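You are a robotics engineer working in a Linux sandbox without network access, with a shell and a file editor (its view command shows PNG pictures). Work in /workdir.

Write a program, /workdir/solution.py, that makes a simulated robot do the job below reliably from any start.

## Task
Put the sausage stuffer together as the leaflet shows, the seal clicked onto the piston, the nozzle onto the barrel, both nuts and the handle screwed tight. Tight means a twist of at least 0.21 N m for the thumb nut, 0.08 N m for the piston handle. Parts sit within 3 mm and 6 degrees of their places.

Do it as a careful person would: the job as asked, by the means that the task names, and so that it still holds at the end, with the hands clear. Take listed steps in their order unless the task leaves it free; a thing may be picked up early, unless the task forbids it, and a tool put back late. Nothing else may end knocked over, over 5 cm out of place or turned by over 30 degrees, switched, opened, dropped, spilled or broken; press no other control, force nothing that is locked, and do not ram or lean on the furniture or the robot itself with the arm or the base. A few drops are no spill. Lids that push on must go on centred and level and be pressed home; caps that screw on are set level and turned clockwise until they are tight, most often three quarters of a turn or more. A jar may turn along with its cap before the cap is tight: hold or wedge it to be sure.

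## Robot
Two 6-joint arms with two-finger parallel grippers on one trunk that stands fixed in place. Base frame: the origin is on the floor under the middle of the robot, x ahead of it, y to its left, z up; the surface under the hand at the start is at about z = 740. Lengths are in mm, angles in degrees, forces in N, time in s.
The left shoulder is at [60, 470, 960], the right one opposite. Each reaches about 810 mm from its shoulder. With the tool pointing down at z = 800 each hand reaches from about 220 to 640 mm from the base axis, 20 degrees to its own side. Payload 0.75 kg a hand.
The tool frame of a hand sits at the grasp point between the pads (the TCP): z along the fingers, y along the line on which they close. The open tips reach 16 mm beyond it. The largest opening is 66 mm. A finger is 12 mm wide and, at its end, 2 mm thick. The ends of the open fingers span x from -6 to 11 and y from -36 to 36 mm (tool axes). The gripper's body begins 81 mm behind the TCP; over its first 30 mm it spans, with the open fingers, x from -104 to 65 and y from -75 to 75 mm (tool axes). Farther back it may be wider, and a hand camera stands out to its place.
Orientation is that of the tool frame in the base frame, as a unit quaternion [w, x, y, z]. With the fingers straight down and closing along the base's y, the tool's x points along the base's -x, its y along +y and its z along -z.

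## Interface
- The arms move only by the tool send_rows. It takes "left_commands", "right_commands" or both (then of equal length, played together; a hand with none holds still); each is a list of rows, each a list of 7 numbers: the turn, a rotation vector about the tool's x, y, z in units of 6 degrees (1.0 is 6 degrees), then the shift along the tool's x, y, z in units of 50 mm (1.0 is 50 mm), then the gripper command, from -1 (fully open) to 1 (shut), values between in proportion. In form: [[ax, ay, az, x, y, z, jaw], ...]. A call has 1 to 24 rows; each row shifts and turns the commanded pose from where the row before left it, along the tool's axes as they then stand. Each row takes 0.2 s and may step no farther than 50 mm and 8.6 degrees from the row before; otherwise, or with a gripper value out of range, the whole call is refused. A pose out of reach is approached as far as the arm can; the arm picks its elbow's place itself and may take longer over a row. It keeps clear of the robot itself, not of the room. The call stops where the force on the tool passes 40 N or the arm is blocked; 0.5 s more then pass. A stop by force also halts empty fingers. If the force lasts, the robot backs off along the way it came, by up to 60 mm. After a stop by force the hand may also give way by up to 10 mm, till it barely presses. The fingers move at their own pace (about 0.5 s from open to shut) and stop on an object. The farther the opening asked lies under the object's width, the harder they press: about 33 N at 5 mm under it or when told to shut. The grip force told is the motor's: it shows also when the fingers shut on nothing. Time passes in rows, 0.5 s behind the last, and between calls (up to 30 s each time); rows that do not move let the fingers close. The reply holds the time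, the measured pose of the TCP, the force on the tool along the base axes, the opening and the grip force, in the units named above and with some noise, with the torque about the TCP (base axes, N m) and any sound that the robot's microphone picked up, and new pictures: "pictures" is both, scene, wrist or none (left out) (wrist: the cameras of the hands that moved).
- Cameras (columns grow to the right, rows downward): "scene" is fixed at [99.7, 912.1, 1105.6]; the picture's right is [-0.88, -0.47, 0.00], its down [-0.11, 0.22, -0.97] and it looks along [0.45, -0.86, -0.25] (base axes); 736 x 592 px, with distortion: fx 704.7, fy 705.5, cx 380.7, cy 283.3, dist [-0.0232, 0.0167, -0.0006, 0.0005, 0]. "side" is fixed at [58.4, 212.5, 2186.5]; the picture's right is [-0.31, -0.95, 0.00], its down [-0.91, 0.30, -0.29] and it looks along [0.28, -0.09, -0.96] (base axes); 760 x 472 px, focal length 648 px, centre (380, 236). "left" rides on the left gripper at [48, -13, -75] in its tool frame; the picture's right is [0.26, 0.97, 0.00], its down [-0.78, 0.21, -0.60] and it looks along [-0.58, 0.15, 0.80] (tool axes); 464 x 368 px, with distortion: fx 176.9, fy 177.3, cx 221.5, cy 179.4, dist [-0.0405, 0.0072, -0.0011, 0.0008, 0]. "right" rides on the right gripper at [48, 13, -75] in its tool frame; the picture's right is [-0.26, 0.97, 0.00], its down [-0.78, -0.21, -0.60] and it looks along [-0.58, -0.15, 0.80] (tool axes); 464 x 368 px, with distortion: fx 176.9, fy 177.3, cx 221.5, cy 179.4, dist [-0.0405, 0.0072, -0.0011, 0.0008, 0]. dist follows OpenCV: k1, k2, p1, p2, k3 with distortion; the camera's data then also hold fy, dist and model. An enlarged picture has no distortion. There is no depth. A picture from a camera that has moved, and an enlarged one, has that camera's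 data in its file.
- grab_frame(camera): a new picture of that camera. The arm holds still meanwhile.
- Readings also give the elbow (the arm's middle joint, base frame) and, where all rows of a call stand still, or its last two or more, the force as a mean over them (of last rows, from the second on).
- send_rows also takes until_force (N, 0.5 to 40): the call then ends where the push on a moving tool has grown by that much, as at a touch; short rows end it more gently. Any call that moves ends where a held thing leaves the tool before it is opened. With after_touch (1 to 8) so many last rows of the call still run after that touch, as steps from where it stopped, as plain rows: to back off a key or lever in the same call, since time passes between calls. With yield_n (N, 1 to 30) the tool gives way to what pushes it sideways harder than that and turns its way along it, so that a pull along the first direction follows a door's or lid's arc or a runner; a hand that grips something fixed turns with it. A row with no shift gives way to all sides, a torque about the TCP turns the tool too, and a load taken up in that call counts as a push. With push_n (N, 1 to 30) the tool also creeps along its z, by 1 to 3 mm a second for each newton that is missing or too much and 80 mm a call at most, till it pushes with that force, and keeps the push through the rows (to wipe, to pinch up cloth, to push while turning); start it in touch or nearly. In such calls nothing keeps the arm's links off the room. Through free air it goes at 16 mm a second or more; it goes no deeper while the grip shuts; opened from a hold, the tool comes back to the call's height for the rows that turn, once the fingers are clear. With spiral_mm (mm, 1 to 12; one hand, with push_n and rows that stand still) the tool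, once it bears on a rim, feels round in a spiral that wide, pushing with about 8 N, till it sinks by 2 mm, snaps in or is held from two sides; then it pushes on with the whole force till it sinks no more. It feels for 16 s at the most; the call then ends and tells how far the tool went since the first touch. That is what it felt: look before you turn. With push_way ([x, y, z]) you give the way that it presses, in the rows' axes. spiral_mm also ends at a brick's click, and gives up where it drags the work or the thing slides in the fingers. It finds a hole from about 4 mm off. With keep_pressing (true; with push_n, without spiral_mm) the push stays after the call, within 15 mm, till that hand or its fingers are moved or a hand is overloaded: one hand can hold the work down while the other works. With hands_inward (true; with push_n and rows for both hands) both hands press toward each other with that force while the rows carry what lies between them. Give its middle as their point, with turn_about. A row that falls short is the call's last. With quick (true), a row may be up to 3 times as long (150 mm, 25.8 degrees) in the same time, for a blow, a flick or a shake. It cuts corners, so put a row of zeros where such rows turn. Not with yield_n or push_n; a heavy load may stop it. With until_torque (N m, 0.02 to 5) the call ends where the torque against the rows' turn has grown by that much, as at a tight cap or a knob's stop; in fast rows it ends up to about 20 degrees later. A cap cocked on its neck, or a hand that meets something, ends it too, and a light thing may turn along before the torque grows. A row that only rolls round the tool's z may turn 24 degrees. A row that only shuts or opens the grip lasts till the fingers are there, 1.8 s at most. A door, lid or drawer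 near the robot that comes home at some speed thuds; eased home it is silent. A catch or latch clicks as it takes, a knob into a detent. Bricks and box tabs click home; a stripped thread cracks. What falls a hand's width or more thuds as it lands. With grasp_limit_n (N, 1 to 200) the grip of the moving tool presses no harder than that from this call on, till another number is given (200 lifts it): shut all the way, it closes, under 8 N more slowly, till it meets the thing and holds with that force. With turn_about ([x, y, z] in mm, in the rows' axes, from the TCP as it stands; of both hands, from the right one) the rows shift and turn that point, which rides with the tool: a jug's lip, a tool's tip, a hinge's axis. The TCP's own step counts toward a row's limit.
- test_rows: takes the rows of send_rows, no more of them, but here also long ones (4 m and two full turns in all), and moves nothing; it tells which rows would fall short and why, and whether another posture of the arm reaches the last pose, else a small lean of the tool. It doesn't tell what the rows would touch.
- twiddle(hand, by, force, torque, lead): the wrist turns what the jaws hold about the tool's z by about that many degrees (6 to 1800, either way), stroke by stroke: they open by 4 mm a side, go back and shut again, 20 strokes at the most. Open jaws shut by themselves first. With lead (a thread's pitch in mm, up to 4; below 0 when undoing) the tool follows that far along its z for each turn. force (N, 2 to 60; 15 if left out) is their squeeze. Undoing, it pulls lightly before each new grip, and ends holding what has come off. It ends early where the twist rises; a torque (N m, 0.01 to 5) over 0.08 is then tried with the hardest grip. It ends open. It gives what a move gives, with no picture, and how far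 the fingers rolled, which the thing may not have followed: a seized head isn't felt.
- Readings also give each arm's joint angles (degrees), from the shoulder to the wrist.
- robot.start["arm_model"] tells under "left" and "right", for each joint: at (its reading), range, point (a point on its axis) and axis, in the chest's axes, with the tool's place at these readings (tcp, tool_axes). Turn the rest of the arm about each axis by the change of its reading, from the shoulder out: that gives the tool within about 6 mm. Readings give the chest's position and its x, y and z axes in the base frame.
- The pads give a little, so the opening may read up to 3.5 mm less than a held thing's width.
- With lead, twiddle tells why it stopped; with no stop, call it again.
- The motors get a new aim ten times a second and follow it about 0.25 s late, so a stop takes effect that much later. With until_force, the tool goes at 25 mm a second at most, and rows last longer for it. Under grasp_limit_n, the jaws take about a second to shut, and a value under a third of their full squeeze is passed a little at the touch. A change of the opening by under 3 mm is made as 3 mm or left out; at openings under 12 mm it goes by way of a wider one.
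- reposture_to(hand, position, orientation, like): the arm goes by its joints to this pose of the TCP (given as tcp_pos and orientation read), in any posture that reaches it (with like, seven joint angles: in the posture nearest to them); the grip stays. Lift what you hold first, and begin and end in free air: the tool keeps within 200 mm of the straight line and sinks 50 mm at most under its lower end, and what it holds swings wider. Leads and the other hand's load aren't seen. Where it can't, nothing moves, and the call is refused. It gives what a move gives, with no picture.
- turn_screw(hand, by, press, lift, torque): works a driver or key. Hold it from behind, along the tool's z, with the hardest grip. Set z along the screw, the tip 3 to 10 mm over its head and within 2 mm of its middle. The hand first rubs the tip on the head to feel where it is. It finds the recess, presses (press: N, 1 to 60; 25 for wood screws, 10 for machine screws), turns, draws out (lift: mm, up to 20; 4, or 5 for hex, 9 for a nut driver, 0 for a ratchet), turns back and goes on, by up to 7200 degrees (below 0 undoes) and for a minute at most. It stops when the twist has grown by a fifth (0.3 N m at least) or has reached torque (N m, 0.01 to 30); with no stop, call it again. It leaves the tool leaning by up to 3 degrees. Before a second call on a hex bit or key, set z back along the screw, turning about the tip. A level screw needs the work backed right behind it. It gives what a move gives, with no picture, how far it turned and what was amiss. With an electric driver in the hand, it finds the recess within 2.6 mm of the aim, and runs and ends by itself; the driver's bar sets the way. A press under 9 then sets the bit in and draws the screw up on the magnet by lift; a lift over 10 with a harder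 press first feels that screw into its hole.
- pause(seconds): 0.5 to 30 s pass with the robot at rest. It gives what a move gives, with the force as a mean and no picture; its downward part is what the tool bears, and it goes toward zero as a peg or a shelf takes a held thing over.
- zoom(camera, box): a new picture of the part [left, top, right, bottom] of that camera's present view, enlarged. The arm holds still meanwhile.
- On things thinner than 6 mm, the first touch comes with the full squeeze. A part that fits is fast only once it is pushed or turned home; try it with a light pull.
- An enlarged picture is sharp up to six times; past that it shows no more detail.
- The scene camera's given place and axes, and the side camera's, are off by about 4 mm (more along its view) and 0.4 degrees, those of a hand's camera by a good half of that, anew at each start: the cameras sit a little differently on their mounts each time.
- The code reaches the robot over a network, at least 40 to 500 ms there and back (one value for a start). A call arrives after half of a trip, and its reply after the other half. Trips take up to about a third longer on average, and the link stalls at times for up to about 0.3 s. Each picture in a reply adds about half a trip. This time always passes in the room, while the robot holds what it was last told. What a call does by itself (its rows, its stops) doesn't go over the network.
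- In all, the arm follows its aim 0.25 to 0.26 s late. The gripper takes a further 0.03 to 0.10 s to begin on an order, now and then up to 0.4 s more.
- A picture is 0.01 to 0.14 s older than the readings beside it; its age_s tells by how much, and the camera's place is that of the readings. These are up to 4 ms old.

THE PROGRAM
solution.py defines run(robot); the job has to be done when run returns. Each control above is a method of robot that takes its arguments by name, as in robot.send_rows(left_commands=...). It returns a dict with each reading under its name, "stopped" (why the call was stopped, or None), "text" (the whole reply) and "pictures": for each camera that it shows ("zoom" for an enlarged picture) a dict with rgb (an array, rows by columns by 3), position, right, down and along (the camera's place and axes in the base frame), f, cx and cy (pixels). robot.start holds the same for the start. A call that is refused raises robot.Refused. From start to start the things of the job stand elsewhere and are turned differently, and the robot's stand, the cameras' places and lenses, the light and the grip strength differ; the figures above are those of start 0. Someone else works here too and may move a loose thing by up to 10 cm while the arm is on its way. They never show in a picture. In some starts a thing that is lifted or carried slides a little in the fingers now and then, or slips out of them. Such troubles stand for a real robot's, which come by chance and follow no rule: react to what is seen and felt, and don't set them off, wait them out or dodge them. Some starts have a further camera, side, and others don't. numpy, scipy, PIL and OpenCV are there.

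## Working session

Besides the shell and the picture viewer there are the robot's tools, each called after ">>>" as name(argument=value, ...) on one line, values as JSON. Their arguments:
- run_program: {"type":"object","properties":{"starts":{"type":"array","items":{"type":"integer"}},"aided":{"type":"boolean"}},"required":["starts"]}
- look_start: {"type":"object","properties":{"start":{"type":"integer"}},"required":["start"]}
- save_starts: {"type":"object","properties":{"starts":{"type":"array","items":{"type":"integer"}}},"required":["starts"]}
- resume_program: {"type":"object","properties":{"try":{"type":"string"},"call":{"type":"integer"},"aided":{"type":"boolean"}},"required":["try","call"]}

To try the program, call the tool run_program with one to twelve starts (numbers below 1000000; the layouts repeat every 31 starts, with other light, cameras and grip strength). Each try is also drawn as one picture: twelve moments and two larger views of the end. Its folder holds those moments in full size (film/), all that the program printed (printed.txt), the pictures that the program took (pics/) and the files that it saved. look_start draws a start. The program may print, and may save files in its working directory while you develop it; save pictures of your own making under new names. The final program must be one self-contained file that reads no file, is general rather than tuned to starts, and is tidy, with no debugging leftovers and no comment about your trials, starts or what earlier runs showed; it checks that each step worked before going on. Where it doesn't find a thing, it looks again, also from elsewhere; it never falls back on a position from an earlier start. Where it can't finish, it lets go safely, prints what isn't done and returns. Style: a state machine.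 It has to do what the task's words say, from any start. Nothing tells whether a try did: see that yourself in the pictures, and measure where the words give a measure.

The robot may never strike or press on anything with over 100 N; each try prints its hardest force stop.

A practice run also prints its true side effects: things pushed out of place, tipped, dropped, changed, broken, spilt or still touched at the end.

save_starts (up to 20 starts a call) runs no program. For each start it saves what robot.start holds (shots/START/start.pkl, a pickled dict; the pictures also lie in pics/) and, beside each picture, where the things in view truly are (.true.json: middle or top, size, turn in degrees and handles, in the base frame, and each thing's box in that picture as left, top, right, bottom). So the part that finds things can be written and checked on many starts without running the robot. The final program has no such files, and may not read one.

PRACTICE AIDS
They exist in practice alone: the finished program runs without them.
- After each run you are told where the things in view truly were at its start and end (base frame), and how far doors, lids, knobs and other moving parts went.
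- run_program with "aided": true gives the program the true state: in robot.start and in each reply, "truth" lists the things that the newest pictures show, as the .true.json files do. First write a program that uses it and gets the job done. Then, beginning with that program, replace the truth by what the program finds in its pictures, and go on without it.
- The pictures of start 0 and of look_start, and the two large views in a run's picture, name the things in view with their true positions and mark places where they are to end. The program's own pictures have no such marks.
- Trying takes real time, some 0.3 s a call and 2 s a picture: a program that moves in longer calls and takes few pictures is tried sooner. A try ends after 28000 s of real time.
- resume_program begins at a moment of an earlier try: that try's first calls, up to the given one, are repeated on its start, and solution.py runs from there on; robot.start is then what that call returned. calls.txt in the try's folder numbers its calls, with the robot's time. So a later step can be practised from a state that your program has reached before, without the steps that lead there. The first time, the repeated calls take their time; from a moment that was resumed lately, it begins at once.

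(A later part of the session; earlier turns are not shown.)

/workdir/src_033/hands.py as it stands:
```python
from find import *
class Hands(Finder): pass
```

```bash
cd /workdir && cat src/drag.py src/arm.py
```

```text
from plan import *

# ------------------------------------------------------- placing the base

Drag = namedtuple("Drag", "move post blockers")
DRAG_COST, DRAG_STEP, DRAG_STEPS = 4.0, 15.0, 12
PIVOT_ARM = 160.0   # drawn sideways by a post, the base turns about a point this far from that post
BASE_RIM = np.concatenate([oblong(62.5, 100, 19.5, 3), *[[(x, y), (-x, -y)] for x, y in
                           ((62.5, 0), (62.5, 40), (62.5, -40), (0, 100))]]) @ [1, 1j]


class Chart:
    """Distances to the things in a room, at one height, for points given as complex numbers."""

    def __init__(self, room, height, only=None, ignore=()):
        x, y = np.meshgrid(np.arange(0, 800, 5.0), np.arange(-500, 500, 5.0), indexing="ij")
        ignore = [*ignore, *[name for name in room.names if only is not None and name not in only]]
        self.grid = room.gaps(np.c_[x.ravel(), y.ravel(), np.full(x.size, height)], ignore).reshape(x.shape)

    def __call__(self, z):
        i, j = np.rint(z.real / 5).astype(int), np.rint(z.imag / 5).astype(int) + 100
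        return self.grid[np.clip(i, 0, len(self.grid) - 1), np.clip(j, 0, self.grid.shape[1] - 1)]


def level_pose(middle, facing):
    return shift(middle.real, middle.imag, TABLE) @ rz(np.degrees(np.angle(facing)))


def dragged(middle, facing, post, step):
    """The base's middle and facing (complex) after a post at `post` along its y was moved by a small step."""
    moved = middle + 1j * post * facing + step
    facing = facing * np.exp(-1j * np.sign(post) * (step / facing).real / PIVOT_ARM)
    return moved - 1j * post * facing, facing


class Siting:
    """Finds where the base should stand for the arms to reach all of it, and how to drag it there."""

    def __init__(self, world):
        self.world, self.planner = world, Planner(world)
        self.todo = [name for name in LOOSE_PARTS if not is_mounted(world, name)]
        room, B = self.planner.rooms["left"], world.pose("base")
        self.start = complex(*B[:2, 3]), complex(*B[:2, 0])
        fixed = ["table", *[name for name, _ in world.group("base")]]
        self.small = [name for name in self.todo if kind_of(name) in ("nut", "handle")]
        self.walls = Chart(room, TABLE + 9, ignore=fixed + self.small)
        self.walls.grid = np.minimum(self.walls.grid, np.arange(0, 800, 5.0)[:, None] - work_area(world)[0][0] + 15)
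        self.movable = {name: Chart(room, TABLE + 9, only=[name]) for name in self.small}
        self.headroom = Chart(room, TABLE + CUP_FLOOR + OUTLET_Z, ignore=fixed + ["barrel", "nozzle"])
        self.takers = {name: [hand for hand in SIDE if self.planner.take(name, GRASPS[kind_of(name)], [hand])]
                       for name in self.small}

    def rim(self, chart, middle, facing):
        return chart(middle[..., None] + facing[..., None] * BASE_RIM).min(-1)

    def overhead(self, hand, z, height):
        """The strain of an upright tool over points."""
        T = np.tile(np.eye(4), (len(z), 1, 1))
        outward = z - complex(*shoulder(hand)[:2])
        T[:, 0, 3], T[:, 2, 3] = abs(outward), height
        return strain(self.world.postures(hand, frame(shoulder(hand) * [1, 1, 0]) @ rz(-45 * SIDE[hand]) @ T
                                          @ tool_frame((0, 0, 0), 180)))

    def screw_cost(self, name, z, height):
        return np.min([self.overhead(hand, z, height) + RELAY_COST * (hand not in self.takers[name])
                       for hand in SIDE], 0)

    def rough_cost(self, middle, facing):
        """About how hard the rest of the job would be with the base there."""
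        cost = sum((np.maximum(abs(middle - complex(*shoulder(hand)[:2])) - 640, 0) / 35) ** 2 for hand in SIDE)
        if "handle" in self.todo:
            cost += self.screw_cost("handle", middle, TABLE + 250)
        nuts = [nut for nut in NUTS if nut in self.todo]
        cost += np.min([sum((self.screw_cost(nut, middle + 1j * y * facing, TABLE + 210) for nut, y in zip(nuts, posts)),
                            np.zeros(len(middle))) for posts in ((POST_Y, -POST_Y), (-POST_Y, POST_Y))], 0)
        if "nozzle" in self.todo:
            line = middle[:, None] + facing[:, None] * np.array([80, 105, 130, 160, 190])
            cost += (np.maximum(28 - (self.headroom(line) + [0, 0, -4, 4, 6]).min(1), 0) / 3.5) ** 2
            cost += (np.maximum(abs(line[:, 2] - complex(*shoulder("left")[:2])) - 620, 0) / 35) ** 2
        return cost

    def candidates(self):
        """Ways of up to three drags: rough cost, end pose, and the first drag's post, step and length."""
        middle, facing = (np.array([z]) for z in self.start)
        least = min(7.0, self.rim(self.walls, middle, facing)[0] - 1)
        spent, first, hit = np.zeros(1), np.zeros((1, 3), complex), np.zeros((1, len(self.small)), bool)
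        found = [(self.rough_cost(middle, facing), spent, middle, facing, first)]
        posts, steps = (a.ravel() for a in np.meshgrid([POST_Y, -POST_Y], DRAG_STEP * np.exp(np.arange(24) * 1j * np.pi / 12)))
        for depth in range(3):
            k, j = np.divmod(np.arange(len(middle) * len(posts)), len(posts))
            m, f, h, reached = middle[k], facing[k], hit[k], []
            for n in range(1, DRAG_STEPS + 1):
                m, f = dragged(m, f, posts[j], steps[j])
                arms = np.min([abs(m + 1j * posts[j] * f - complex(*shoulder(hand)[:2])) for hand in SIDE], 0)
                ok = (self.rim(self.walls, m, f) > least) & (arms < 700)
                m, f, k, j, h = m[ok], f[ok], k[ok], j[ok], h[ok]
                for i, name in enumerate(self.small):
                    h[:, i] |= self.rim(self.movable[name], m, f) < 12
                cost = spent[k] + DRAG_COST + n * 0.12 + RELAY_COST * (h.sum(1) - hit[k].sum(1))
                how = first[k] if depth else np.c_[posts[j], steps[j], np.full(len(j), n)]
                reached.append((cost, m, f, how, h.copy()))
            spent, middle, facing, first, hit = (np.concatenate(column) for column in zip(*reached))
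            order = np.argsort(spent)
            cells = np.rint(np.c_[middle.real / 10, middle.imag / 10, np.angle(facing) / 0.17]) @ [1, 1e3, 1e6]
            keep = order[np.unique(cells[order], return_index=True)[1]]
            cost = spent[keep] + self.rough_cost(middle[keep], facing[keep])
            found.append((cost, spent[keep], middle[keep], facing[keep], first[keep]))
            keep = keep[np.argsort(np.minimum(cost, spent[keep] + 25) + RANDOM.uniform(0, 12, len(keep)))[:400]]
            spent, middle, facing, first, hit = spent[keep], middle[keep], facing[keep], first[keep], hit[keep]
        return [np.concatenate(column) for column in zip(*found)]

    def true_cost(self, B, limit):
        """The cost of fitting all the rest with the base at B; endless if it is over the limit."""
        world, total = self.world.imagine("base", B), 0.0
        for name in self.todo:
            joint, seat = JOINTS[kind_of(name)], free_seats(world, name)[0]
            if name != "seal":
                moves = Planner(world).moves(name, 3 if name in self.small or rank(world.pose(name)) else 0)
                total += sum(move.cost for move in moves)
                if total > limit or not moves:
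                    return np.inf
                ends = [world.pose(joint.target) @ seat for seat in free_seats(world, name)]
                seat = free_seats(world, name)[np.argmin([gap(T, moves[-1].way[-1])[0] for T in ends])]
            world = world.imagine(name, seat, joint.target)
        return total

    def drag(self, post, step, count):
        """A drag with its hand and grasp and the small parts that lie in its way, or None."""
        track = [self.start]
        for _ in range(count):
            track.append(dragged(*track[-1], post, step))
        middle, facing = np.array(track[1:]).T
        blockers = [name for name in self.small if self.rim(self.movable[name], middle, facing).min() < 12]
        world = self.world
        for name in blockers:
            world = world.imagine(name, shift(z=-1000))
        way = [level_pose(*pose) for pose in track[1:]]
        aim = shift(step.real * 4, step.imag * 4) @ way[-1]
        grasps = [g._replace(cost=RANDOM.uniform(0, 1)) for g in post_grasps(post)
                  if apply(aim @ g.pose, GRIPPER_CORNERS)[:, 0].min() > 195]
        move = Planner(world).choose("base", [way], grasps, TRAYS)
        return move and Drag(move, post, blockers)

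    def plan(self):
        """The base's best place and the first drag towards it (None if it is there)."""
        rough, spent, middle, facing, first = self.candidates()
        best, tried, drags = (np.inf, None, None), [], {}
        for k in [0, *np.argsort(rough)[:4000]]:
            if len(tried) > (8 if best[1] is not None else 40) or spent[k] > best[0]:
                break
            if not np.isfinite(rough[k]) or any(abs(middle[k] - m) + 90 * abs(facing[k] - f) < 35 for m, f in tried):
                continue
            how = first[k][0].real, first[k][1], int(first[k][2].real)
            if k and how not in drags:
                drags[how] = self.drag(*how) if len(drags) < 60 else None
            if not k or drags[how]:
                tried.append((middle[k], facing[k]))
                cost = spent[k] + (drags[how].move.cost / 2 if k else 0)
                cost += self.true_cost(level_pose(middle[k], facing[k]), best[0] - cost)
                if cost < best[0]:
                    best = cost, level_pose(middle[k], facing[k]), drags.get(how)
        return best
from drag import *

# ------------------------------------------------------------- arm control

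JOINT_GRAIN = np.array([0.03, 0.04, 0.05, 0.1, 0.08, 0.15])
STIFFNESS = np.array([84.0, 260.0, 185.0, 56.0, 80.0, 20.0])


class Trouble(Exception):
    """A step did not go as planned."""


class NoWay(Trouble):
    """A move is out of reach or not clear."""


class Dropped(Trouble):
    """What a hand held has left it."""


def friction(q):
    """How far each aim has to lead its joint before it slides; the shoulder's grows with the reach."""
    reach = 306 * math.sin(math.radians(q[1] + 11)) + 300 * math.sin(math.radians(q[1] + q[2]))
    return np.array([0.3, 0.16 + 0.00105 * reach, 0.36, 0.1, 0.12, 0.22])


def read_pose(reply, hand):
    w, x, y, z = reply[hand + "_orientation"]
    return frame(reply[hand + "_tcp_pos"], Rotation.from_quat([x, y, z, w]).as_matrix())


class Arm:
    """One arm. Each joint sticks until its aim leads it by `sag`, give or take its friction (degrees)."""

    def __init__(self, rig, hand):
        self.rig, self.world, self.hand = rig, rig.world, hand
        start = rig.robot.start
        self.aim = read_pose(start, hand)
        self.camera_offset = start["pictures"][hand]["position"] - (self.aim @ CAMERA_MOUNT[hand])[:3, 3]
        self.sag = np.zeros(6)
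        self.note(start)
        self.width, self.holding, self.held_width, self.busy = WIDEST, None, 0.0, False

    def note(self, reply):
        hand = self.hand
        angles = np.delete(reply[hand + "_joint angles"], 2)
        exact = inverse(hand, read_pose(reply, hand), angles)
        self.q = angles if exact is None or abs(exact - angles).max() > 1 else exact
        self.force = np.array(reply.get(hand + "_mean force", reply[hand + "_contact_force"]))
        self.torque = np.array(reply[hand + "_ft_torque"])
        self.opening = self.world.openings[hand] = reply[hand + "_opening"]
        self.world.move_joints(hand, self.q)

    def note_picture(self, picture):
        q = inverse(self.hand, frame(-self.camera_offset) @ picture.stated @ inv(CAMERA_MOUNT[self.hand]), self.q)
        if q is not None:
            self.world.move_joints(self.hand, q)

    @property
    def pose(self):
        return self.world.tool(self.hand, self.q)

    @property
    def load(self):
        return self.world.group(self.hand)

    @property
    def lag(self):
        aimed = inverse(self.hand, self.aim, self.q)
        return self.sag if aimed is None else wrap(aimed - self.q)

    def lead(self, q, force, torque=(0, 0, 0)):
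        """How far the aims have to lead the joints for the tool to exert a force (N) and a torque (N m)."""
        J = jacobian(self.hand, q)
        return np.degrees(np.degrees(J[:3].T) @ force / 1000 + J[3:].T @ torque) / STIFFNESS

    def lose_aim(self):
        self.aim = forward(self.hand, self.q + self.sag - self.lead(self.q, self.force, self.torque))

    def rows(self, aims):
        """Rows that lead the aim through the given poses, none of them too long."""
        rows = []
        for goal in aims:
            start, (distance, angle) = self.aim, gap(self.aim, goal)
            rolling = distance < 0.01 and start[:3, 2] @ goal[:3, 2] > 1 - 1e-9
            count = int(max(distance / 48, angle / (23.9 if rolling else 8.3))) + 1
            for k in range(count):
                aim = blend(start, goal, (k + 1) / count)
                step = np.round(untwist(inv(self.aim) @ aim), 5)
                step[:5] *= not rolling
                rows.append([*(step[3:] / 6), *(step[:3] / 50), 1 - 2 * self.width / WIDEST])
                self.aim = self.aim @ twist(step)
        return [[float(x) for x in row] for row in rows]

    def play(self, aims, **options):
        """Send the aim through poses (as the motors read them). Returns whether all were played."""
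        rows = self.rows(aims)
        for k in range(0, len(rows), 24):
            reply = self.rig.call("send_rows", **{self.hand + "_commands": rows[k:k + 24]}, **options)
            halted = reply["stopped"] or "out of reach" in reply["text"]
            if "pose is now the measured one" in reply["text"]:
                self.aim = read_pose(reply, self.hand)
            elif halted or "push_n" in options:
                self.lose_aim()
            if self.holding and ("left the tool" in str(reply["stopped"]) or self.opening < self.held_width / 2 - 1):
                name, self.holding = self.holding, None
                self.world.forget(name)
                raise Dropped(f"the {name} slipped out of the {self.hand} hand")
            if halted:
                return False
        return True

    def follow(self, path, forces=None, rest=1, **options):
        """Lead the joints along a path, each aimed beyond its friction in the way that it has to go.
        `forces` are what the tool is to exert at each of its points."""
        before, reached, pulled, aims = self.q, self.q, np.zeros(6), []
        travel = abs(np.array(path) - before).max(0)
        for k, q in enumerate(path):
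            moving = abs(q - reached) > JOINT_GRAIN
            pulled = np.where(moving, np.sign(q - reached), pulled)
            reached = np.where(moving, q, reached)
            lead = self.sag + pulled * friction(q) + (0 if forces is None else self.lead(q, forces[k]))
            aims.append(forward(self.hand, reached + lead))
        done = self.play(aims + aims[-1:] * rest, **options)
        if done and forces is None:
            error = self.lag - self.sag
            sliding = (pulled != 0) & ((travel > 0.8) | ((self.q - before) * pulled > 0.05) | (error * pulled > friction(q)))
            error -= np.where(sliding, pulled * friction(q), np.clip(error, -friction(q), friction(q)))
            self.sag += (0.9 if travel.max() > 4 else 0.5) * error
        return done

    def solve(self, T, near=None):
        q = self.world.solve(self.hand, T, self.q if near is None else near)
        if q is None or (q < JOINT_LOW).any() or (q > JOINT_HIGH).any():
            raise NoWay(f"the {self.hand} arm can't reach")
        return q

    def line(self, goal, step, start=None):
        """The joint path that takes the fingers straight to a pose."""
        start, path = self.pose if start is None else start, [self.q]
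        distance, angle = gap(start, goal)
        count = int(max(distance / step, angle / min(7, step / 2.5))) + 1
        for k in range(count):
            path.append(self.solve(blend(start, goal, (k + 1) / count), path[-1]))
        return path[1:]

    def glide(self, goal, step=12, **options):
        path = self.line(goal, step)
        if len(path) > 1:
            path.insert(-1, 0.25 * path[-2] + 0.75 * path[-1])
        return self.follow(path, **options)

    def settle(self, goal, tolerance=0.6, point=(0, 0, 0), loose=(0, 0, 0), tries=7):
        """Bring a point of the hand to its place within the tolerance (mm); twice that along `loose`."""
        for k in range(tries):
            error = apply(goal, point) - apply(self.pose, point)
            axes = rz(bearing(goal[:3, 3] - shoulder(self.hand)))[:3, :3]
            judged = (error - 0.6 * (error @ loose) * np.array(loose)) @ axes
            if gap(self.pose, goal)[1] > 0.5 + 0.4 * tolerance:
                self.glide(goal)
            elif np.linalg.norm(judged) > tolerance * (1 + 0.6 * k / tries):
                self.glide(frame(axes @ np.where(abs(judged) > tolerance / 2, error @ axes, 0)) @ self.pose)
            else:
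                break

    def push(self, goal, force=(0, 0, 0), step=4, rest=2, **options):
        """Go straight towards a pose that lies in touch with something, and press on by a force there."""
        path = self.line(goal, step)
        ramp = np.linspace(0, 1, int(np.linalg.norm(force) / 2.5) + 2)[1:]
        forces = [np.zeros(3)] * (len(path) - 1) + [share * np.array(force) for share in ramp]
        return self.follow(path + path[-1:] * (len(ramp) - 1), forces, rest, **options)

    def travel(self, goal, opening=None):
        """Go to a pose of the fingers by a way that is clear."""
        room, near = Room(self.world, self.hand), self.world.postures(self.hand, goal)
        self.width = self.width if opening is None else opening
        q = self.solve(goal, None if np.isnan(near).any() else near)
        for _ in range(3):
            path = route(room, self.q, q, max(self.width, self.opening), self.load)
            if path is None:
                break
            path = [self.q] + path
            if self.follow([0.6 * path[0] + 0.4 * path[1], *path[1:-1], 0.3 * path[-2] + 0.7 * path[-1], path[-1]]):
                return
            if self.rig.reply["stopped"]:
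                raise Trouble(f"the {self.hand} arm was stopped on its way: {self.rig.reply['stopped']}")
        raise NoWay(f"no clear way for the {self.hand} arm")

    def jaws(self, width, **options):
        self.width = float(np.clip(width, 0, WIDEST))
        self.play([self.aim], **options)

    def grip(self, force):
        self.jaws(0, grasp_limit_n=force)
        self.jaws(0)

    def roll(self, angle, step=23.0, **options):
        """Turn the last joint alone: clockwise, seen from behind the fingers."""
        count = int(abs(angle) / step) + 1
        return self.play([self.aim @ rz(angle * (k + 1) / count) for k in range(count)], **options)
```

```bash
cd /workdir && cat src/rig.py src/find.py
```

```text
from arm import *

# ----------------------------------------------------------------- looking

CLOSE_SLANTS = ((12, 35), (30, 15), (55, 0), (75, -15))
# How a part may have moved unseen, a little and at the most: on the table, and between the pads.
NUDGED, SHOVED = (3, 3, 0.2, 0.2, 0.2, 2), (8, 8, 0.3, 0.3, 0.3, 8)
CREPT, SLID = (0.8, 0.2, 0.8, 0.7, 2, 0.7), (5, 0.5, 5, 3, 12, 3)


def lens_pixels(lens, points):
    """Where points before a camera appear in its own picture; not a number outside its view."""
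    xy = points[:, :2] / np.maximum(points[:, 2:], 1e-3)
    square = (xy ** 2).sum(1, keepdims=True)
    k1, k2 = lens.get("dist", (0, 0))[:2]
    uv = [lens["cx"], lens["cy"]] + lens["f"] * xy * (1 + k1 * square + k2 * square ** 2)
    inside = (points[:, 2] > 10) & (square[:, 0] < 3.5) & (uv >= 0).all(1) & (uv <= lens["size"]).all(1)
    return np.where(inside[:, None], uv, np.nan)


def ball(middle, radius):
    return middle + radius * unit(np.indices((3, 3, 3)).reshape(3, -1).T - 0.999)


class Rig:
    """The robot with its two arms, its cameras and the world model."""

    def __init__(self, robot):
        self.robot, self.world, self.reply = robot, World(), robot.start
        self.arms = {hand: Arm(self, hand) for hand in SIDE}
        self.lenses, self.snaps = {}, 0
        for name, data in robot.start["pictures"].items():
            self.lenses[name] = {**data, "rgb": None, "size": np.array(data["rgb"].shape[1::-1])}
            if name not in SIDE:
                self.world.put(name + " camera", camera_frame(data), (4, 4, 8, 0.4, 0.4, 0.4))

    def call(self, control, **arguments):
        self.reply = getattr(self.robot, control)(**arguments)
        for arm in self.arms.values():
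            arm.note(self.reply)
        self.snaps += any("heard" in line and "snap" in line for line in self.reply["text"].splitlines())
        return self.reply

    def park(self, hand):
        home = tool_frame((310, 420 * SIDE[hand], 1070), 180 - 12 * SIDE[hand])
        if gap(self.arms[hand].pose, home)[0] > 60:
            self.arms[hand].travel(home)

    def go(self, hand, goal, opening=None):
        """Travel to a pose, with the other arm out of the way if need be."""
        try:
            self.arms[hand].travel(goal, opening)
        except NoWay:
            self.park(OTHER[hand])
            self.arms[hand].travel(goal, opening)

    def points(self, name):
        if name in SIDE:
            tips = FINGER_POINTS[FINGER_POINTS[:, 2] > -36] + [0, self.world.openings[name] / 2, 0]
            return apply(self.world.pose(name), np.r_[tips, tips * [1, -1, 1]])
        return apply(self.world.pose(name), PART_POINTS[kind_of(name)])

    def frame_box(self, camera, points, margin=8.0):
        """The part of a camera's view that shows the points, or None if it shows none."""
        lens = self.lenses[camera]
        uv = lens_pixels(lens, apply(inv(self.world.pose(camera + " camera")), points))
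        if np.isnan(uv).all():
            return None
        low, high, size = np.nanmin(uv, 0) - margin, np.nanmax(uv, 0) + margin, lens["size"]
        half = size / 2 * np.clip(((high - low) / size).max(), 1 / 6, 1)
        middle = np.clip((low + high) / 2, half, size - half)
        return [int(round(x)) for x in (*(middle - half), *(middle + half))]

    def zoom(self, camera, box=None):
        box = box or [0, 0, *map(int, self.lenses[camera]["size"])]
        picture = Picture(self.robot.zoom(camera=camera, box=box)["pictures"]["zoom"])
        if camera in SIDE:
            self.arms[camera].note_picture(picture)
        return picture

    def read(self, picture, camera, names, slack=None):
        """Fit things to a picture, and take in those that agree with it. The first may have moved by `slack`,
        and any that fits poorly may have been nudged."""
        world, seen = self.world, {}

        def refit(moving, sigmas, least):
            loose = world.loosened(moving, sigmas)
            other = loose.fit(picture, camera + " camera", name)
            if not other.convincing or other.score < least:
                return fit
            world.P = loose.P
            return other

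        for name in names:
            fit = world.fit(picture, camera + " camera", name)
            if slack and name == names[0]:
                fit = refit(name, slack, (fit.score + 0.08) * fit.convincing)
            if fit.score < 0.65 and world.footing(name):
                fit = refit(world.footing(name), NUDGED, max(fit.score + 0.15, 0.68))
            if fit.convincing:
                world.accept(camera + " camera", name, fit)
                seen[name] = fit
        return seen

    def look(self, camera, names, points=None, slack=None):
        """Take an enlarged picture of things (or of given points on them) and correct the model by it."""
        points = np.concatenate([self.points(name) for name in names]) if points is None else points
        world = self.world.loosened(names[0], slack) if slack else self.world
        T, covariance, _ = world.expect(names[0], camera + " camera")
        middle = apply(inv(world.pose(names[0])), points.mean(0))
        A = carry(frame(middle))[:3]
        blur = math.sqrt(np.trace(A @ covariance @ A.T)) / max(np.linalg.norm(apply(T, middle)), 50)
        box = self.frame_box(camera, points, 6 + (1.2 if slack else 2) * blur * self.lenses[camera]["f"])
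        return {} if box is None else self.read(self.zoom(camera, box), camera, names, slack)

    def visible(self, camera, points):
        """Which of the points a camera has in view."""
        X = apply(inv(self.world.pose(camera + " camera")), points)
        shown = ~np.isnan(lens_pixels(self.lenses[camera], X)[:, 0])
        for mesh, T in self.world.screens(camera + " camera", None):
            shown[shown] = ~mesh.hides(inv(T)[:3, 3], apply(inv(T), X[shown]))
        return shown

    def foresee(self, camera, names, points, watch, unseen):
        """The variance of `watch` (rows over the state) that a look would leave, and a cost for what stays unseen."""
        world, lens, P, cost = self.world, self.lenses[camera], self.world.P, 3.0 * len(unseen)
        box = self.frame_box(camera, points)
        if box is not None:
            scale = lens["size"][0] / (box[2] - box[0])
            view = Lens(lens["f"] * scale, (np.array([lens["cx"], lens["cy"]]) - box[:2]) * scale, lens["size"])
            for name in names:
                T, J = world.relative(name, camera + " camera")
                outline = Outline(view, world.meshes(name), T, world.screens(camera + " camera", name), spacing=12)
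                if len(outline) >= 10:
                    G = outline.project(T)[2]
                    H, noise = G.T @ G, world.expect(name, camera + " camera")[2]
                    P = P - P @ J.T @ np.linalg.inv(np.eye(6) + H @ (J @ P @ J.T + noise)) @ H @ J @ P
                    cost -= 3.0 * (name in unseen) * min(len(outline) / 30, 1)
        return cost + np.einsum("ij,jk,ik->", watch, P, watch)

    def rate_views(self, hand, poses, judge, most):
        """Some clear ones among poses of a hand, each with what `judge` says while the model has the hand there."""
        arm, room = self.arms[hand], Room(self.world, hand)
        kept, options = self.world.joints[hand], []
        for T in RANDOM.permutation(poses):
            q = self.world.postures(hand, T)
            if (len(options) < most and np.isfinite(strain(q))
                    and room.clearance(q, arm.opening, arm.load, T=T, enough=20) > 20):
                self.world.joints[hand] = q
                options.append((judge(), hand, T))
        self.world.joints[hand] = kept
        return options

    def measure(self, name, other, pivot, needed, points=None, free=(), looks=5, slack=None):
        """Look from the most telling sides until two things have been seen and one is known against the other
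        within `needed` (at `pivot`). The hands `free` may move for it. Returns whether both were seen."""
        world, seen, tried = self.world, set(), []
        names = [n for n in (other, name) if n not in SIDE and n is not None]
        points = np.concatenate([self.points(n) for n in names]) if points is None else points
        cameras = [camera for camera in self.lenses if camera != "side"]
        for _ in range(looks):
            if seen == set(names) and (world.doubt(name, other, pivot) < needed).all():
                break
            watch = carry(pivot) @ world.relative(name, other)[1] / np.array(needed)[:, None]
            unseen = set(names) - seen
            options = [(self.foresee(camera, names, points, watch, unseen), camera, None) for camera in cameras]
            if not options or min(options)[0] > 1.5:
                for hand in free:
                    poses = [T for T in viewpoints(hand, points.mean(0), (160, 230, 320), CLOSE_SLANTS)
                             if all(gap(T, old)[0] > 50 for old in tried)]
                    options += self.rate_views(
                        hand, poses, lambda: 1.3 * self.foresee(hand, names, points, watch, unseen), 15)
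            if not options:
                break
            _, camera, T = min(options, key=lambda option: option[0])
            if T is not None:
                tried.append(T)
                try:
                    self.arms[camera].travel(T)
                except NoWay:
                    continue
            cameras = [c for c in cameras if c != camera]
            seen |= set(self.look(camera, names, points, None if names[0] in seen else slack))
        return seen == set(names)
from rig import *

# ----------------------------------------------------------------- finding

HIGH_SLANTS = ((90, -28), (78, -15), (63, 0), (48, 15))
LEVEL, LEANING = (25, 25, 0.4, 0.3, 0.3, 8), (25, 25, 3, 7, 7, 8)
SURE = 0.55


def region(middle, half):
    """Least and greatest x and y of a piece of the table."""
    return np.array(middle[:2]) - half, np.array(middle[:2]) + half


def lattice(low, high, step):
    counts = np.ceil((high - low) / step).astype(int)
    return low + (np.indices(counts).reshape(2, -1).T + 0.5) * (high - low) / counts


def cover(area, margin):
    """Points just over the table in and round an area."""
    return np.pad(lattice(area[0] - margin, area[1] + margin, 40), ((0, 0), (0, 1)), constant_values=TABLE + 10)


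def sweep(world, picture, camera, name, area, rests):
    """Where in an area a part's outline agrees best with a picture: scores, rests and poses, the best first."""
    back, found = inv(world.pose(camera + " camera")), []
    scale = picture.f / np.linalg.norm(apply(back, [*np.mean(area, 0), TABLE]))
    radius = MESH[kind_of(name)].radius
    level = int(np.clip(np.log2(radius * scale / 9), 1, 3))
    step = 1.4 * 2 ** level / scale
    half = (area[1] - area[0]) / np.ceil((area[1] - area[0]) / 150) / 2
    for cell in lattice(*area, 150):
        places = np.pad(lattice(cell - half, cell + half, step), ((0, 0), (0, 1)))
        places[:, 2] = TABLE if kind_of(name) in ("base", "tray") else floor_height(world, places)
        for rest in rests:
            count = 1 if rest.period == 1 else int(radius / step / 2) + 1
            turns = np.array([rz(angle) for angle in (np.arange(count) + 0.5) * 30 / count - 15])
            for yaw in range(0, rest.period, 30):
                T = back @ shift(*cell, TABLE) @ rz(yaw) @ rest.pose
                outline = Outline(picture, world.meshes(name), T, spacing=max(3, radius * scale / 7), margin=1e4)
                poses = np.tile(turns @ rz(yaw) @ rest.pose, (len(places), 1, 1))
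                poses[:, :3, 3] += np.repeat(places, count, 0)
                if len(outline) >= 12:
                    scores = outline.scores(T, back @ poses, level)
                    found.append((scores.max(), rest, poses[scores.argmax()]))
    return sorted(found, key=lambda option: -option[0]), step


def facing(picture, group, T, screens):
    """The turn about its axis at which a nearly symmetric part agrees best with a picture; None if in doubt."""
    turns, evidence = np.arange(-9, 351, 2.0).reshape(-1, 10), []
    for near in turns:
        middle = T @ rz(near.mean())
        outline = Outline(picture, group, middle, screens)
        evidence += list((outline.scores(middle, T @ np.array([rz(a) for a in near]), 1) - 0.5) * len(outline))
    turns, evidence = turns.ravel(), np.array(evidence)
    best = turns[evidence.argmax()]
    return best if evidence.max() > evidence[abs(wrap(turns - best)) > 25].max() + 12 else None


class Finder(Rig):
    """Looking for things whose place is not known."""

    def suppose(self, name, rest, T, slack):
        self.world.put(name, T, (0.01, 0.01, 0.01, 0.01, 0.01, 12 if kind_of(name) in ("nut", "piston") else 0.01))
        self.world.loosen(name, slack, inv(rest.pose))

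    def try_pose(self, picture, camera, name, rest, T, step, slack):
        """Fit a part to a picture, about where a sweep has seen it."""
        world, middle = self.world, MESH[kind_of(name)].middle
        self.suppose(name, rest, T, slack)
        expected, covariance, _ = world.expect(name, camera + " camera")
        ray = unit(expected[:3, :3].T @ apply(expected, middle))
        across = (np.eye(3) - np.outer(ray, ray)) @ carry(frame(middle))[:3]
        covariance = np.linalg.inv(np.linalg.inv(covariance) + across.T @ across / (0.6 * step) ** 2)
        return Fit(picture, world.meshes(name), expected, covariance, world.screens(camera + " camera", name))

    def examine(self, camera, name, guesses, step):
        """Look closely at a place, and take the part in if one of the guessed poses there is borne out."""
        world, kind, eye = self.world, kind_of(name), camera + " camera"
        box = self.frame_box(camera, np.concatenate([apply(T, PART_POINTS[kind]) for _, T in guesses]), 10)
        if box is None:
            return
        picture, options = self.zoom(camera, box), []
        for rest, T in guesses:
            for slack, share in ((LEVEL, 1), (LEANING, 0.88))[:1 if kind in ("base", "tray") else 2]:
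                fit = self.try_pose(picture, camera, name, rest, T, step, slack)
                if fit.score > SURE and fit.count > 40 and kind in ("base", "barrel"):
                    group = [(MESH[kind_of(part)], local) for part, local in world.group(name)]
                    angle = facing(picture, group, fit.pose, [])
                    if angle is None:
                        continue
                    T = T @ rz(angle + untwist(inv(world.relative(name, eye)[0]) @ fit.pose)[5])
                    fit = self.try_pose(picture, camera, name, rest, T, step, slack)
                framed = ~np.isnan(lens_pixels(self.lenses[camera], apply(fit.pose, PART_POINTS[kind]))[:, 0])
                if fit.score > SURE and fit.count > 40 and framed.mean() > 0.85:
                    options.append((share * fit.score * fit.count ** 0.35, fit, T, rest, slack))
        if options:
            _, fit, T, rest, slack = max(options, key=lambda option: option[0])
            self.suppose(name, rest, T, slack)
            world.accept(eye, name, fit)
        else:
            world.forget(name)

    def scan(self, camera, names, area, points, any_way_up):
        """Look for parts in an area with a camera from where it is; `points` have to be in the picture."""
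        world, box = self.world, self.frame_box(camera, points, 12)
        if box is None:
            return
        picture = self.zoom(camera, box)
        for name in names:
            mesh, rests = MESH[kind_of(name)], RESTS[kind_of(name)][:None if any_way_up or name == "nozzle" else 1]
            found, step = sweep(world, picture.without(world.screens(camera + " camera", name)), camera, name, area, rests)
            for _ in range(2):
                found = [option for option in found if option[0] > 0.3]
                if not found or name in world.parts:
                    break
                middles = np.array([apply(T, mesh.middle) for _, _, T in found])
                here = np.linalg.norm(middles - middles[0], axis=1) < 10 + min(mesh.radius / 3, 20)
                guesses = {}
                for (score, rest, T), near in zip(found, here):
                    if near and score > 0.75 * found[0][0]:
                        guesses.setdefault(id(rest), (rest, T))
                self.examine(camera, name, list(guesses.values()), step)
                found = [option for option, near in zip(found, here) if not near]

    def overview(self, points, weights=None, earlier=(), hands=tuple(SIDE)):
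        """Bring a free hand's camera high up to a new place from which it sees most of the points.
        Returns the hand, or None."""
        def missed():
            distance = np.linalg.norm(points - self.world.pose(hand + " camera")[:3, 3], axis=1)
            return 1 - np.average(self.visible(hand, points) * np.minimum(1, (380 / distance) ** 0.5), weights=weights)

        options = []
        for hand in [hand for hand in hands if not self.arms[hand].holding]:
            poses = [T for T in viewpoints(hand, points.mean(0), (300, 390, 480), HIGH_SLANTS)
                     if T[2, 3] > TABLE + 235 and all(gap(T, old)[0] > 90 for old in earlier)]
            options += self.rate_views(hand, poses, missed, 40)
        for _, hand, T in sorted(options, key=lambda option: option[0])[:6]:
            try:
                self.park(OTHER[hand])
                self.arms[hand].travel(T)
                return hand
            except NoWay:
                continue
        return None

    def find(self, names, area, views=3, any_way_up=False, hands=tuple(SIDE)):
        """Look for parts in an area from several sides. Returns whether all are known now."""
        earlier, margin = [], min(max(MESH[kind_of(name)].radius for name in names) * 0.7, 150)
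        points = cover(area, margin if kind_of(names[0]) in ("base", "tray") else 20)
        weights = np.ones(len(points))
        for _ in range(views):
            missing = [name for name in names if name not in self.world.parts]
            if missing:
                camera = self.overview(points, weights, earlier, hands) or "scene"
                earlier += [self.arms[camera].pose] if camera in SIDE else []
                self.scan(camera, missing, area, points, any_way_up)
                weights *= np.where(self.visible(camera, points), 0.3, 1)
        return all(name in self.world.parts for name in names)
```

```bash
cd /workdir && cat src/hands.py src/fitting.py
```

```text
from find import *

# ---------------------------------------------------- taking and letting go

HARDEST, DRAG_FORCE, DRAG_LIFT = 200, 12.0, 4.0


class Hands(Finder):
    """Taking, carrying and putting down."""

    def holder(self, name):
        return next((hand for hand, arm in self.arms.items() if arm.holding == name), None)

    def free_hands(self):
        return [hand for hand, arm in self.arms.items() if not arm.holding and not arm.busy]

    def go_near(self, hand, goals, opening=None):
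        """Travel to the first of some poses that is in reach and clear, or else to the last."""
        arm, room = self.arms[hand], Room(self.world, hand, other_arm=False)
        for T in goals[:-1]:
            q = self.world.postures(hand, T)
            if strain(q) < 12 and room.clearance(q, opening or arm.opening, arm.load, T=T) > 6:
                return self.go(hand, T, opening)
        return self.go(hand, goals[-1], opening)

    def withdraw(self, hand, distance=50.0, up=False):
        """Move straight out of a tight place by the clearest way: along the fingers if need be, or upwards."""
        arm, room, options = self.arms[hand], Room(self.world, hand), []
        back, inward = -arm.pose[:3, 2], heading(bearing(shoulder(hand) - arm.pose[:3, 3]))
        ways = [UP, UP + back, back] if up else [back, UP + back, UP]
        for k, way in enumerate([*ways, UP + 0.4 * inward, UP + inward]):
            try:
                path = arm.line(frame(distance * unit(way)) @ arm.pose, 10)
            except NoWay:
                continue
            options.append((k - sum(min(room.clearance(q, arm.opening, arm.load), 3) for q in path), k, path))
        if not options or not arm.follow(min(options)[2]):
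            raise Trouble(f"the {hand} hand can't draw back")

    def reach_for(self, name, move):
        """Close the fingers on a part, with looks at it on the way."""
        world, hand, grasp, arm = self.world, move.hand, move.grasp, self.arms[move.hand]

        def tool(back):
            return world.pose(name) @ grasp.pose @ shift(z=-back)

        def watch(slack):
            if not self.look(hand, [name], slack=slack):
                raise Trouble(f"the {name} is not where it was")

        if OTHER[hand] in self.free_hands():
            self.park(OTHER[hand])
        self.go_near(hand, [tool(110), tool(80), tool(BACK_OFF)], grasp.opening)
        watch(SHOVED)
        if not Planner(world).take(name, [grasp], [hand]):
            raise NoWay(f"the {name} can't be taken as planned")
        self.go(hand, tool(BACK_OFF))
        watch(SHOVED)
        arm.glide(tool(28))
        arm.settle(tool(28), 1.5)
        watch(None)
        arm.glide(tool(0), 7)
        arm.settle(tool(0), 0.8)
        arm.grip(HARDEST)
        if abs(arm.opening - grasp.width + 1) > 4 or arm.opening < grasp.width / 2:
            arm.jaws(grasp.opening)
            raise Trouble(f"the fingers did not close on the {name}")

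    def take(self, name, move, lift=40):
        """Pick a part up."""
        world, hand, arm = self.world, move.hand, self.arms[move.hand]
        self.reach_for(name, move)
        held = world.relative(name, hand)[0]
        world.put(name, shift(y=-(held @ move.grasp.pose)[1, 3]) @ held, EXACT, hand)
        world.loosen(name, (1.2, 0.8, 1.2, 3, 3, 3), world.pivot(name))
        arm.holding, arm.held_width = name, arm.opening
        if lift:
            self.withdraw(hand, lift, up=True)
        self.check_load(hand)

    def check_load(self, hand):
        """See how the held part sits in the fingers now."""
        world, name = self.world, self.arms[hand].holding
        world.loosen(name, CREPT, world.pivot(name))
        if not self.look(hand, [name], slack=SLID):
            world.loosen(name, SLID, world.pivot(name))
            if not self.measure(name, hand, np.eye(4), (1.5, 1.5, 1.5, 9, 9, 9), free=self.free_hands(), slack=SLID):
                raise Trouble(f"the {name} can't be seen in the hand")

    def let_go(self, hand, parent, widest=22.0):
        """Open the fingers as far as there is room for; the part now rests on `parent`."""
        arm = self.arms[hand]
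        name, arm.holding = arm.holding, None
        self.world.attach(name, parent)
        room = Room(self.world, hand, table_weight=0)
        widths = [min(arm.opening + more, WIDEST) for more in (8, 12, 17, 22) if more <= widest]
        arm.jaws(max(widths, key=lambda width: room.clearance(arm.q, width) + 0.05 * width))

    def put_down(self, hand, spot):
        """Set the held part down at a pose on the table or a tray."""
        world, arm, name = self.world, self.arms[hand], self.arms[hand].holding

        def tool(rise):
            return shift(z=rise) @ spot @ inv(world.relative(name, hand)[0])

        self.go(hand, tool(30))
        self.check_load(hand)
        arm.glide(tool(6))
        arm.settle(tool(5), 1.5)
        arm.push(tool(-2), -2 * UP)
        arm.push(arm.pose)
        self.let_go(hand, None)
        self.withdraw(hand)
        world.put(name, spot, EXACT)
        world.loosen(name, (3, 3, 0.3, 0.5, 0.5, 5), world.pivot(name))
        if not self.look(hand, [name], slack=SHOVED):
            raise Trouble(f"the {name} did not stay where it was put")

    def put_away(self, hand):
        """Set the held part down at any free place, if it can be, at one that it can be fitted from."""
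        name, planner = self.arms[hand].holding, Planner(self.world)
        spots = planner.spots(name, any_way_up=True)
        extra = np.minimum(planner.prospects(name, spots)[0], 10) + 5 * np.array([rank(T) for T in spots])
        extra += np.linalg.norm(spots[:, :3, 3] - self.arms[hand].pose[:3, 3], axis=1) / 200
        way = planner.onward(hand, np.stack([shift(z=30) @ spots, spots], 1), extra=extra)
        if way is None:
            raise NoWay(f"there is no place to put the {name} down")
        self.put_down(hand, way[-1])

    def relay(self, name, move):
        self.take(name, move)
        self.put_down(move.hand, move.way[-1])

    def drag(self, drag):
        """Draw the base along by one of its posts."""
        world, hand, arm = self.world, drag.move.hand, self.arms[drag.move.hand]
        planned, post = world.pose("base"), shift(y=drag.post)
        self.reach_for("base", drag.move)
        start, held = world.pose("base"), inv(world.pose("base")) @ arm.pose
        way = start @ inv(planned) @ drag.move.way
        pull = DRAG_FORCE * unit((way[-1] @ post - start @ post)[:3, 3]) + DRAG_LIFT * UP
        path = []
        for a, b in zip([start, *way], way):
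            path += [arm.solve(blend(a, b, s) @ held, path[-1] if path else None) for s in (0.5, 1)]
        arm.follow(path[:1] * 3 + path, [min(0.3 * k, 1) * pull for k in range(1, len(path) + 4)])
        arm.push(arm.pose)
        reached = arm.pose @ inv(held)
        middle = apply(reached, post[:3, 3])
        world.put("base", shift(middle[0], middle[1], TABLE) @ rz(yaw_of(reached)) @ inv(post), EXACT)
        world.loosen("base", (3, 3, 0.2, 0.2, 0.2, 3 + len(way)), post)
        arm.jaws(drag.move.grasp.opening)
        self.look("scene", ["base"])
        self.withdraw(hand)
        if not self.measure("base", hand, np.eye(4), (1.5, 1.5, 1.5, 1, 1, 0.7), free=[hand]):
            raise Trouble("the base is not where it was drawn to")
from hands import *

# ------------------------------------------------------ fitting and screwing

Screw = namedtuple("Screw", "grip period rise opening press snug tight")
# The TCP's height over the thread's mouth, the turn between two grips, how far the fingers rise to turn back,
# their opening, the push (N), the growth in twist that ends a stroke, and the twist to read when tight (N m).
SCREWS = {"nut": Screw(22, 60, 0, 44, 0, 0.15, 0.45), "handle": Screw(24, 180, 26, 46, 10, 0.1, 0.27)}
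PITCH, WRIST_RANGE, TURNING_GRIP = 1.25, 158.0, 15


def nearest_seat(world, name):
    T = world.relative(name, JOINTS[kind_of(name)].target)[0]
    return min(JOINTS[kind_of(name)].seats, key=lambda seat: np.linalg.norm(untwist(inv(seat) @ T)))


def misfit(world, name):
    """How far a part is out of its nearest seat and beside it (mm), and how much askew (degrees)."""
    joint, seat = JOINTS[kind_of(name)], nearest_seat(world, name)
    T = world.relative(name, joint.target)[0]
    off, askew = (T - seat)[:3, 3], untwist(inv(seat) @ T)[3:][np.array(joint.precision[3:]) < 90]
    return off @ joint.out, np.linalg.norm(cross(off, joint.out)), np.linalg.norm(askew)


def is_within(world, name, distance):
    """Whether a part is in line with its seat, and no farther out of it than that."""
    out, beside, askew = misfit(world, name)
    return -6 < out < distance and beside < 6 and askew < 7


class Insertion:
    """A held part on its way into a seat. Heights are distances out of the seat."""

    def __init__(self, hands, hand, seat):
        self.hands, self.world, self.hand, self.arm, self.seat = hands, hands.world, hand, hands.arms[hand], seat
        self.name = self.arm.holding
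        self.joint = JOINTS[kind_of(self.name)]

    def place(self, height):
        return self.world.pose(self.joint.target) @ frame(height * self.joint.out) @ self.seat

    def tool(self, height, spin=0.0):
        return self.place(height) @ rz(spin) @ inv(self.world.relative(self.name, self.hand)[0])

    @property
    def height(self):
        return (self.world.relative(self.name, self.joint.target)[0] - self.seat)[:3, 3] @ self.joint.out

    @property
    def inward(self):
        return -self.world.pose(self.joint.target)[:3, :3] @ self.joint.out

    def arrive(self):
        """Carry the part to just outside its seat, and make sure on the way that the target is still there."""
        hands, hover = self.hands, self.joint.entry + HOVER
        hands.go_near(self.hand, [shift(z=rise) @ self.tool(hover) for rise in (110, 70, 35, 0)])
        hands.check_load(self.hand)
        if not hands.measure(self.joint.target, self.hand, np.eye(4), (4, 4, 4, 9, 9, 99), free=hands.free_hands()):
            raise Trouble(f"the {self.joint.target} is not where it was")
        hands.go(self.hand, self.tool(hover))
        hands.check_load(self.hand)

    def measure(self, height, precision):
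        self.world.loosen(self.name, 0.4 * np.array(CREPT), self.world.pivot(self.name))
        near = ball(self.place(height)[:3, 3], self.joint.span)
        if not self.hands.measure(self.name, self.joint.target, np.eye(4), precision, near, self.hands.free_hands()):
            raise Trouble(f"the {self.name} and the {self.joint.target} can't be seen together")

    def line_up(self, gate, precision=None):
        """Bring the part, by sight, exactly before the place where it meets its target."""
        for gap_left in (10, 5):
            self.arm.glide(self.tool(gate + gap_left))
            self.measure(gate, precision or self.joint.precision)
        self.arm.settle(self.tool(gate + 3), 0.6, self.world.relative(self.name, self.hand)[0][:3, 3], self.inward)

    def push(self, height, force=0.0, down=0.0):
        return self.arm.push(self.tool(height), force * self.inward - down * UP, step=5)

    def enter(self, gate, precision=None):
        """Line the part up and slip it past the place where it may hang."""
        for attempt in range(4):
            self.line_up(gate, precision)
            self.push(gate - 6, 2)
            if self.height > gate - 3:
                self.push(gate - 6, 6)
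            if self.height > gate - 3 and attempt:
                way = self.arm.pose[:3, :3].T @ self.inward
                self.arm.play([self.arm.aim], push_n=6, spiral_mm=3, push_way=[float(x) for x in way])
            if self.height <= gate - 3:
                self.hands.check_load(self.hand)
                if self.height <= gate - 2:
                    return
            self.arm.push(self.tool(gate + 6))
            self.hands.check_load(self.hand)
        raise Trouble(f"the {self.name} won't go onto the {self.joint.target}")

    def sink(self, force):
        """Lower the part onto its seat, and see that it is there."""
        for harder in (1, 2.5):
            self.push(-1, harder * force)
            self.hands.check_load(self.hand)
            if self.height < 2.5:
                self.arm.push(self.arm.pose)
                return
        self.arm.push(self.tool(self.joint.entry + 6))
        raise Trouble(f"the {self.name} stops short of its seat")

    def start_thread(self):
        """Set a threaded part on its stud and give it the first turn, about the stud's axis."""
        self.line_up(self.joint.entry)
        self.push(self.joint.entry - 2, 3)
        angle, path = 0, [self.arm.q]
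        while angle < 280 and -SIDE[self.hand] * path[-1][5] < WRIST_RANGE - 14:
            angle += 7
            path.append(self.arm.solve(self.tool(self.joint.entry - 2, -angle), path[-1]))
        self.arm.follow(path, [3 * self.inward] * len(path))
        self.arm.push(self.arm.pose)


class Screwing:
    """Turns a nut or the handle that sits on its stud down until it is tight."""

    def __init__(self, hands, hand, name):
        self.hands, self.world, self.hand, self.arm, self.name = hands, hands.world, hand, hands.arms[hand], name
        self.joint, self.screw = JOINTS[kind_of(name)], SCREWS[kind_of(name)]
        self.seat = nearest_seat(self.world, name)[:3, 3]

    @property
    def height(self):
        return self.world.locals[self.name][2, 3] - self.seat[2]

    @property
    def wound(self):
        """The wrist's angle, growing clockwise."""
        return -SIDE[self.hand] * self.arm.q[5]

    def upright(self, rise=0.0):
        """The tool as it is turned now, but squarely over the part."""
        T = self.world.pose(self.name)
        return frame(T[:3, 3] + (self.screw.grip + rise) * UP, swing(self.arm.pose[:3, 2], -UP) @ self.arm.pose[:3, :3])

    def advance(self, angle):
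        """Take in that the part has been turned on by an angle."""
        height = max(self.height - angle * PITCH / 360, -0.5)
        T = frame(self.seat + height * UP) @ rz(yaw_of(self.world.locals[self.name]) - angle)
        self.world.put(self.name, T, (0.6, 0.6, 0.8, 1.2, 1.2, 6), self.joint.target)

    def look(self):
        near = ball(apply(self.world.pose(self.name), (0, 0, 8)), self.joint.span)
        if not self.hands.measure(self.name, self.joint.target, np.eye(4), (0.6, 0.6, 0.7, 9, 9, 3), near,
                                  self.hands.free_hands()):
            raise Trouble(f"the {self.name} is not on its stud")

    def regrip(self, start, force):
        """Turn the open hand back to about the wrist's angle `start` and grip the part squarely."""
        arm, screw = self.arm, self.screw
        if screw.rise:
            arm.glide(self.upright(screw.rise))
        square = yaw_of(self.upright()) - yaw_of(self.world.pose(self.name) @ GRASPS[kind_of(self.name)][0].pose)
        arm.roll(start - self.wound + (square - start + self.wound) % screw.period)
        self.look()
        square = yaw_of(self.upright()) - yaw_of(self.world.pose(self.name) @ GRASPS[kind_of(self.name)][0].pose)
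        goal = self.upright() @ rz((square + screw.period / 2) % screw.period - screw.period / 2)
        arm.glide(goal)
        arm.settle(goal, 1.0, loose=UP)
        arm.grip(force)
        if abs(arm.opening - GRASPS[kind_of(self.name)][0].width) > 5:
            arm.jaws(screw.opening)
            raise Trouble(f"the fingers did not close on the {self.name}")

    def stroke(self, turning, press):
        """Press, turn by the given function, and let go. Returns what the function does."""
        arm, before = self.arm, self.wound
        if press:
            arm.push(arm.pose, -press * UP)
        result = turning()
        angle = self.wound - before
        arm.push(arm.pose)
        arm.jaws(self.screw.opening)
        self.advance(angle)
        return result

    def run_down(self):
        """Turn the part lightly until it bears on its seat."""
        jams, low = 0, 0
        for _ in range(int(3600 / max(self.screw.period, 250 - 70 * bool(self.screw.rise))) + 4):
            self.regrip(-WRIST_RANGE, TURNING_GRIP)
            press = max(self.screw.press * (self.height < 2), 3 * (self.height > self.joint.entry - 2))
            low += self.height < 0.3
            free = self.stroke(lambda: self.arm.roll(WRIST_RANGE - self.wound, until_torque=self.screw.snug), press)
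            jams += not free
            if (not free and self.height < 1.5) or low > 3:
                return
            if jams > 4:
                break
        raise Trouble(f"the {self.name} does not run down its thread")

    def wrench(self):
        """Turn in small steps until the twist that is read says tight."""
        twists = [0.0]
        while len(twists) < 25 and min(twists[-2:]) < self.screw.tight:
            self.arm.roll(2.5 if twists[-1] > 0.6 * self.screw.tight else 6)
            twists.append(self.arm.torque[2])
        return min(twists[-2:]) >= self.screw.tight

    def tighten(self):
        for _ in range(3):
            self.regrip(-120, HARDEST)
            if self.stroke(self.wrench, 2 * self.screw.press):
                self.hands.withdraw(self.hand)
                self.look()
                return
        raise Trouble(f"the {self.name} does not get tight")
```

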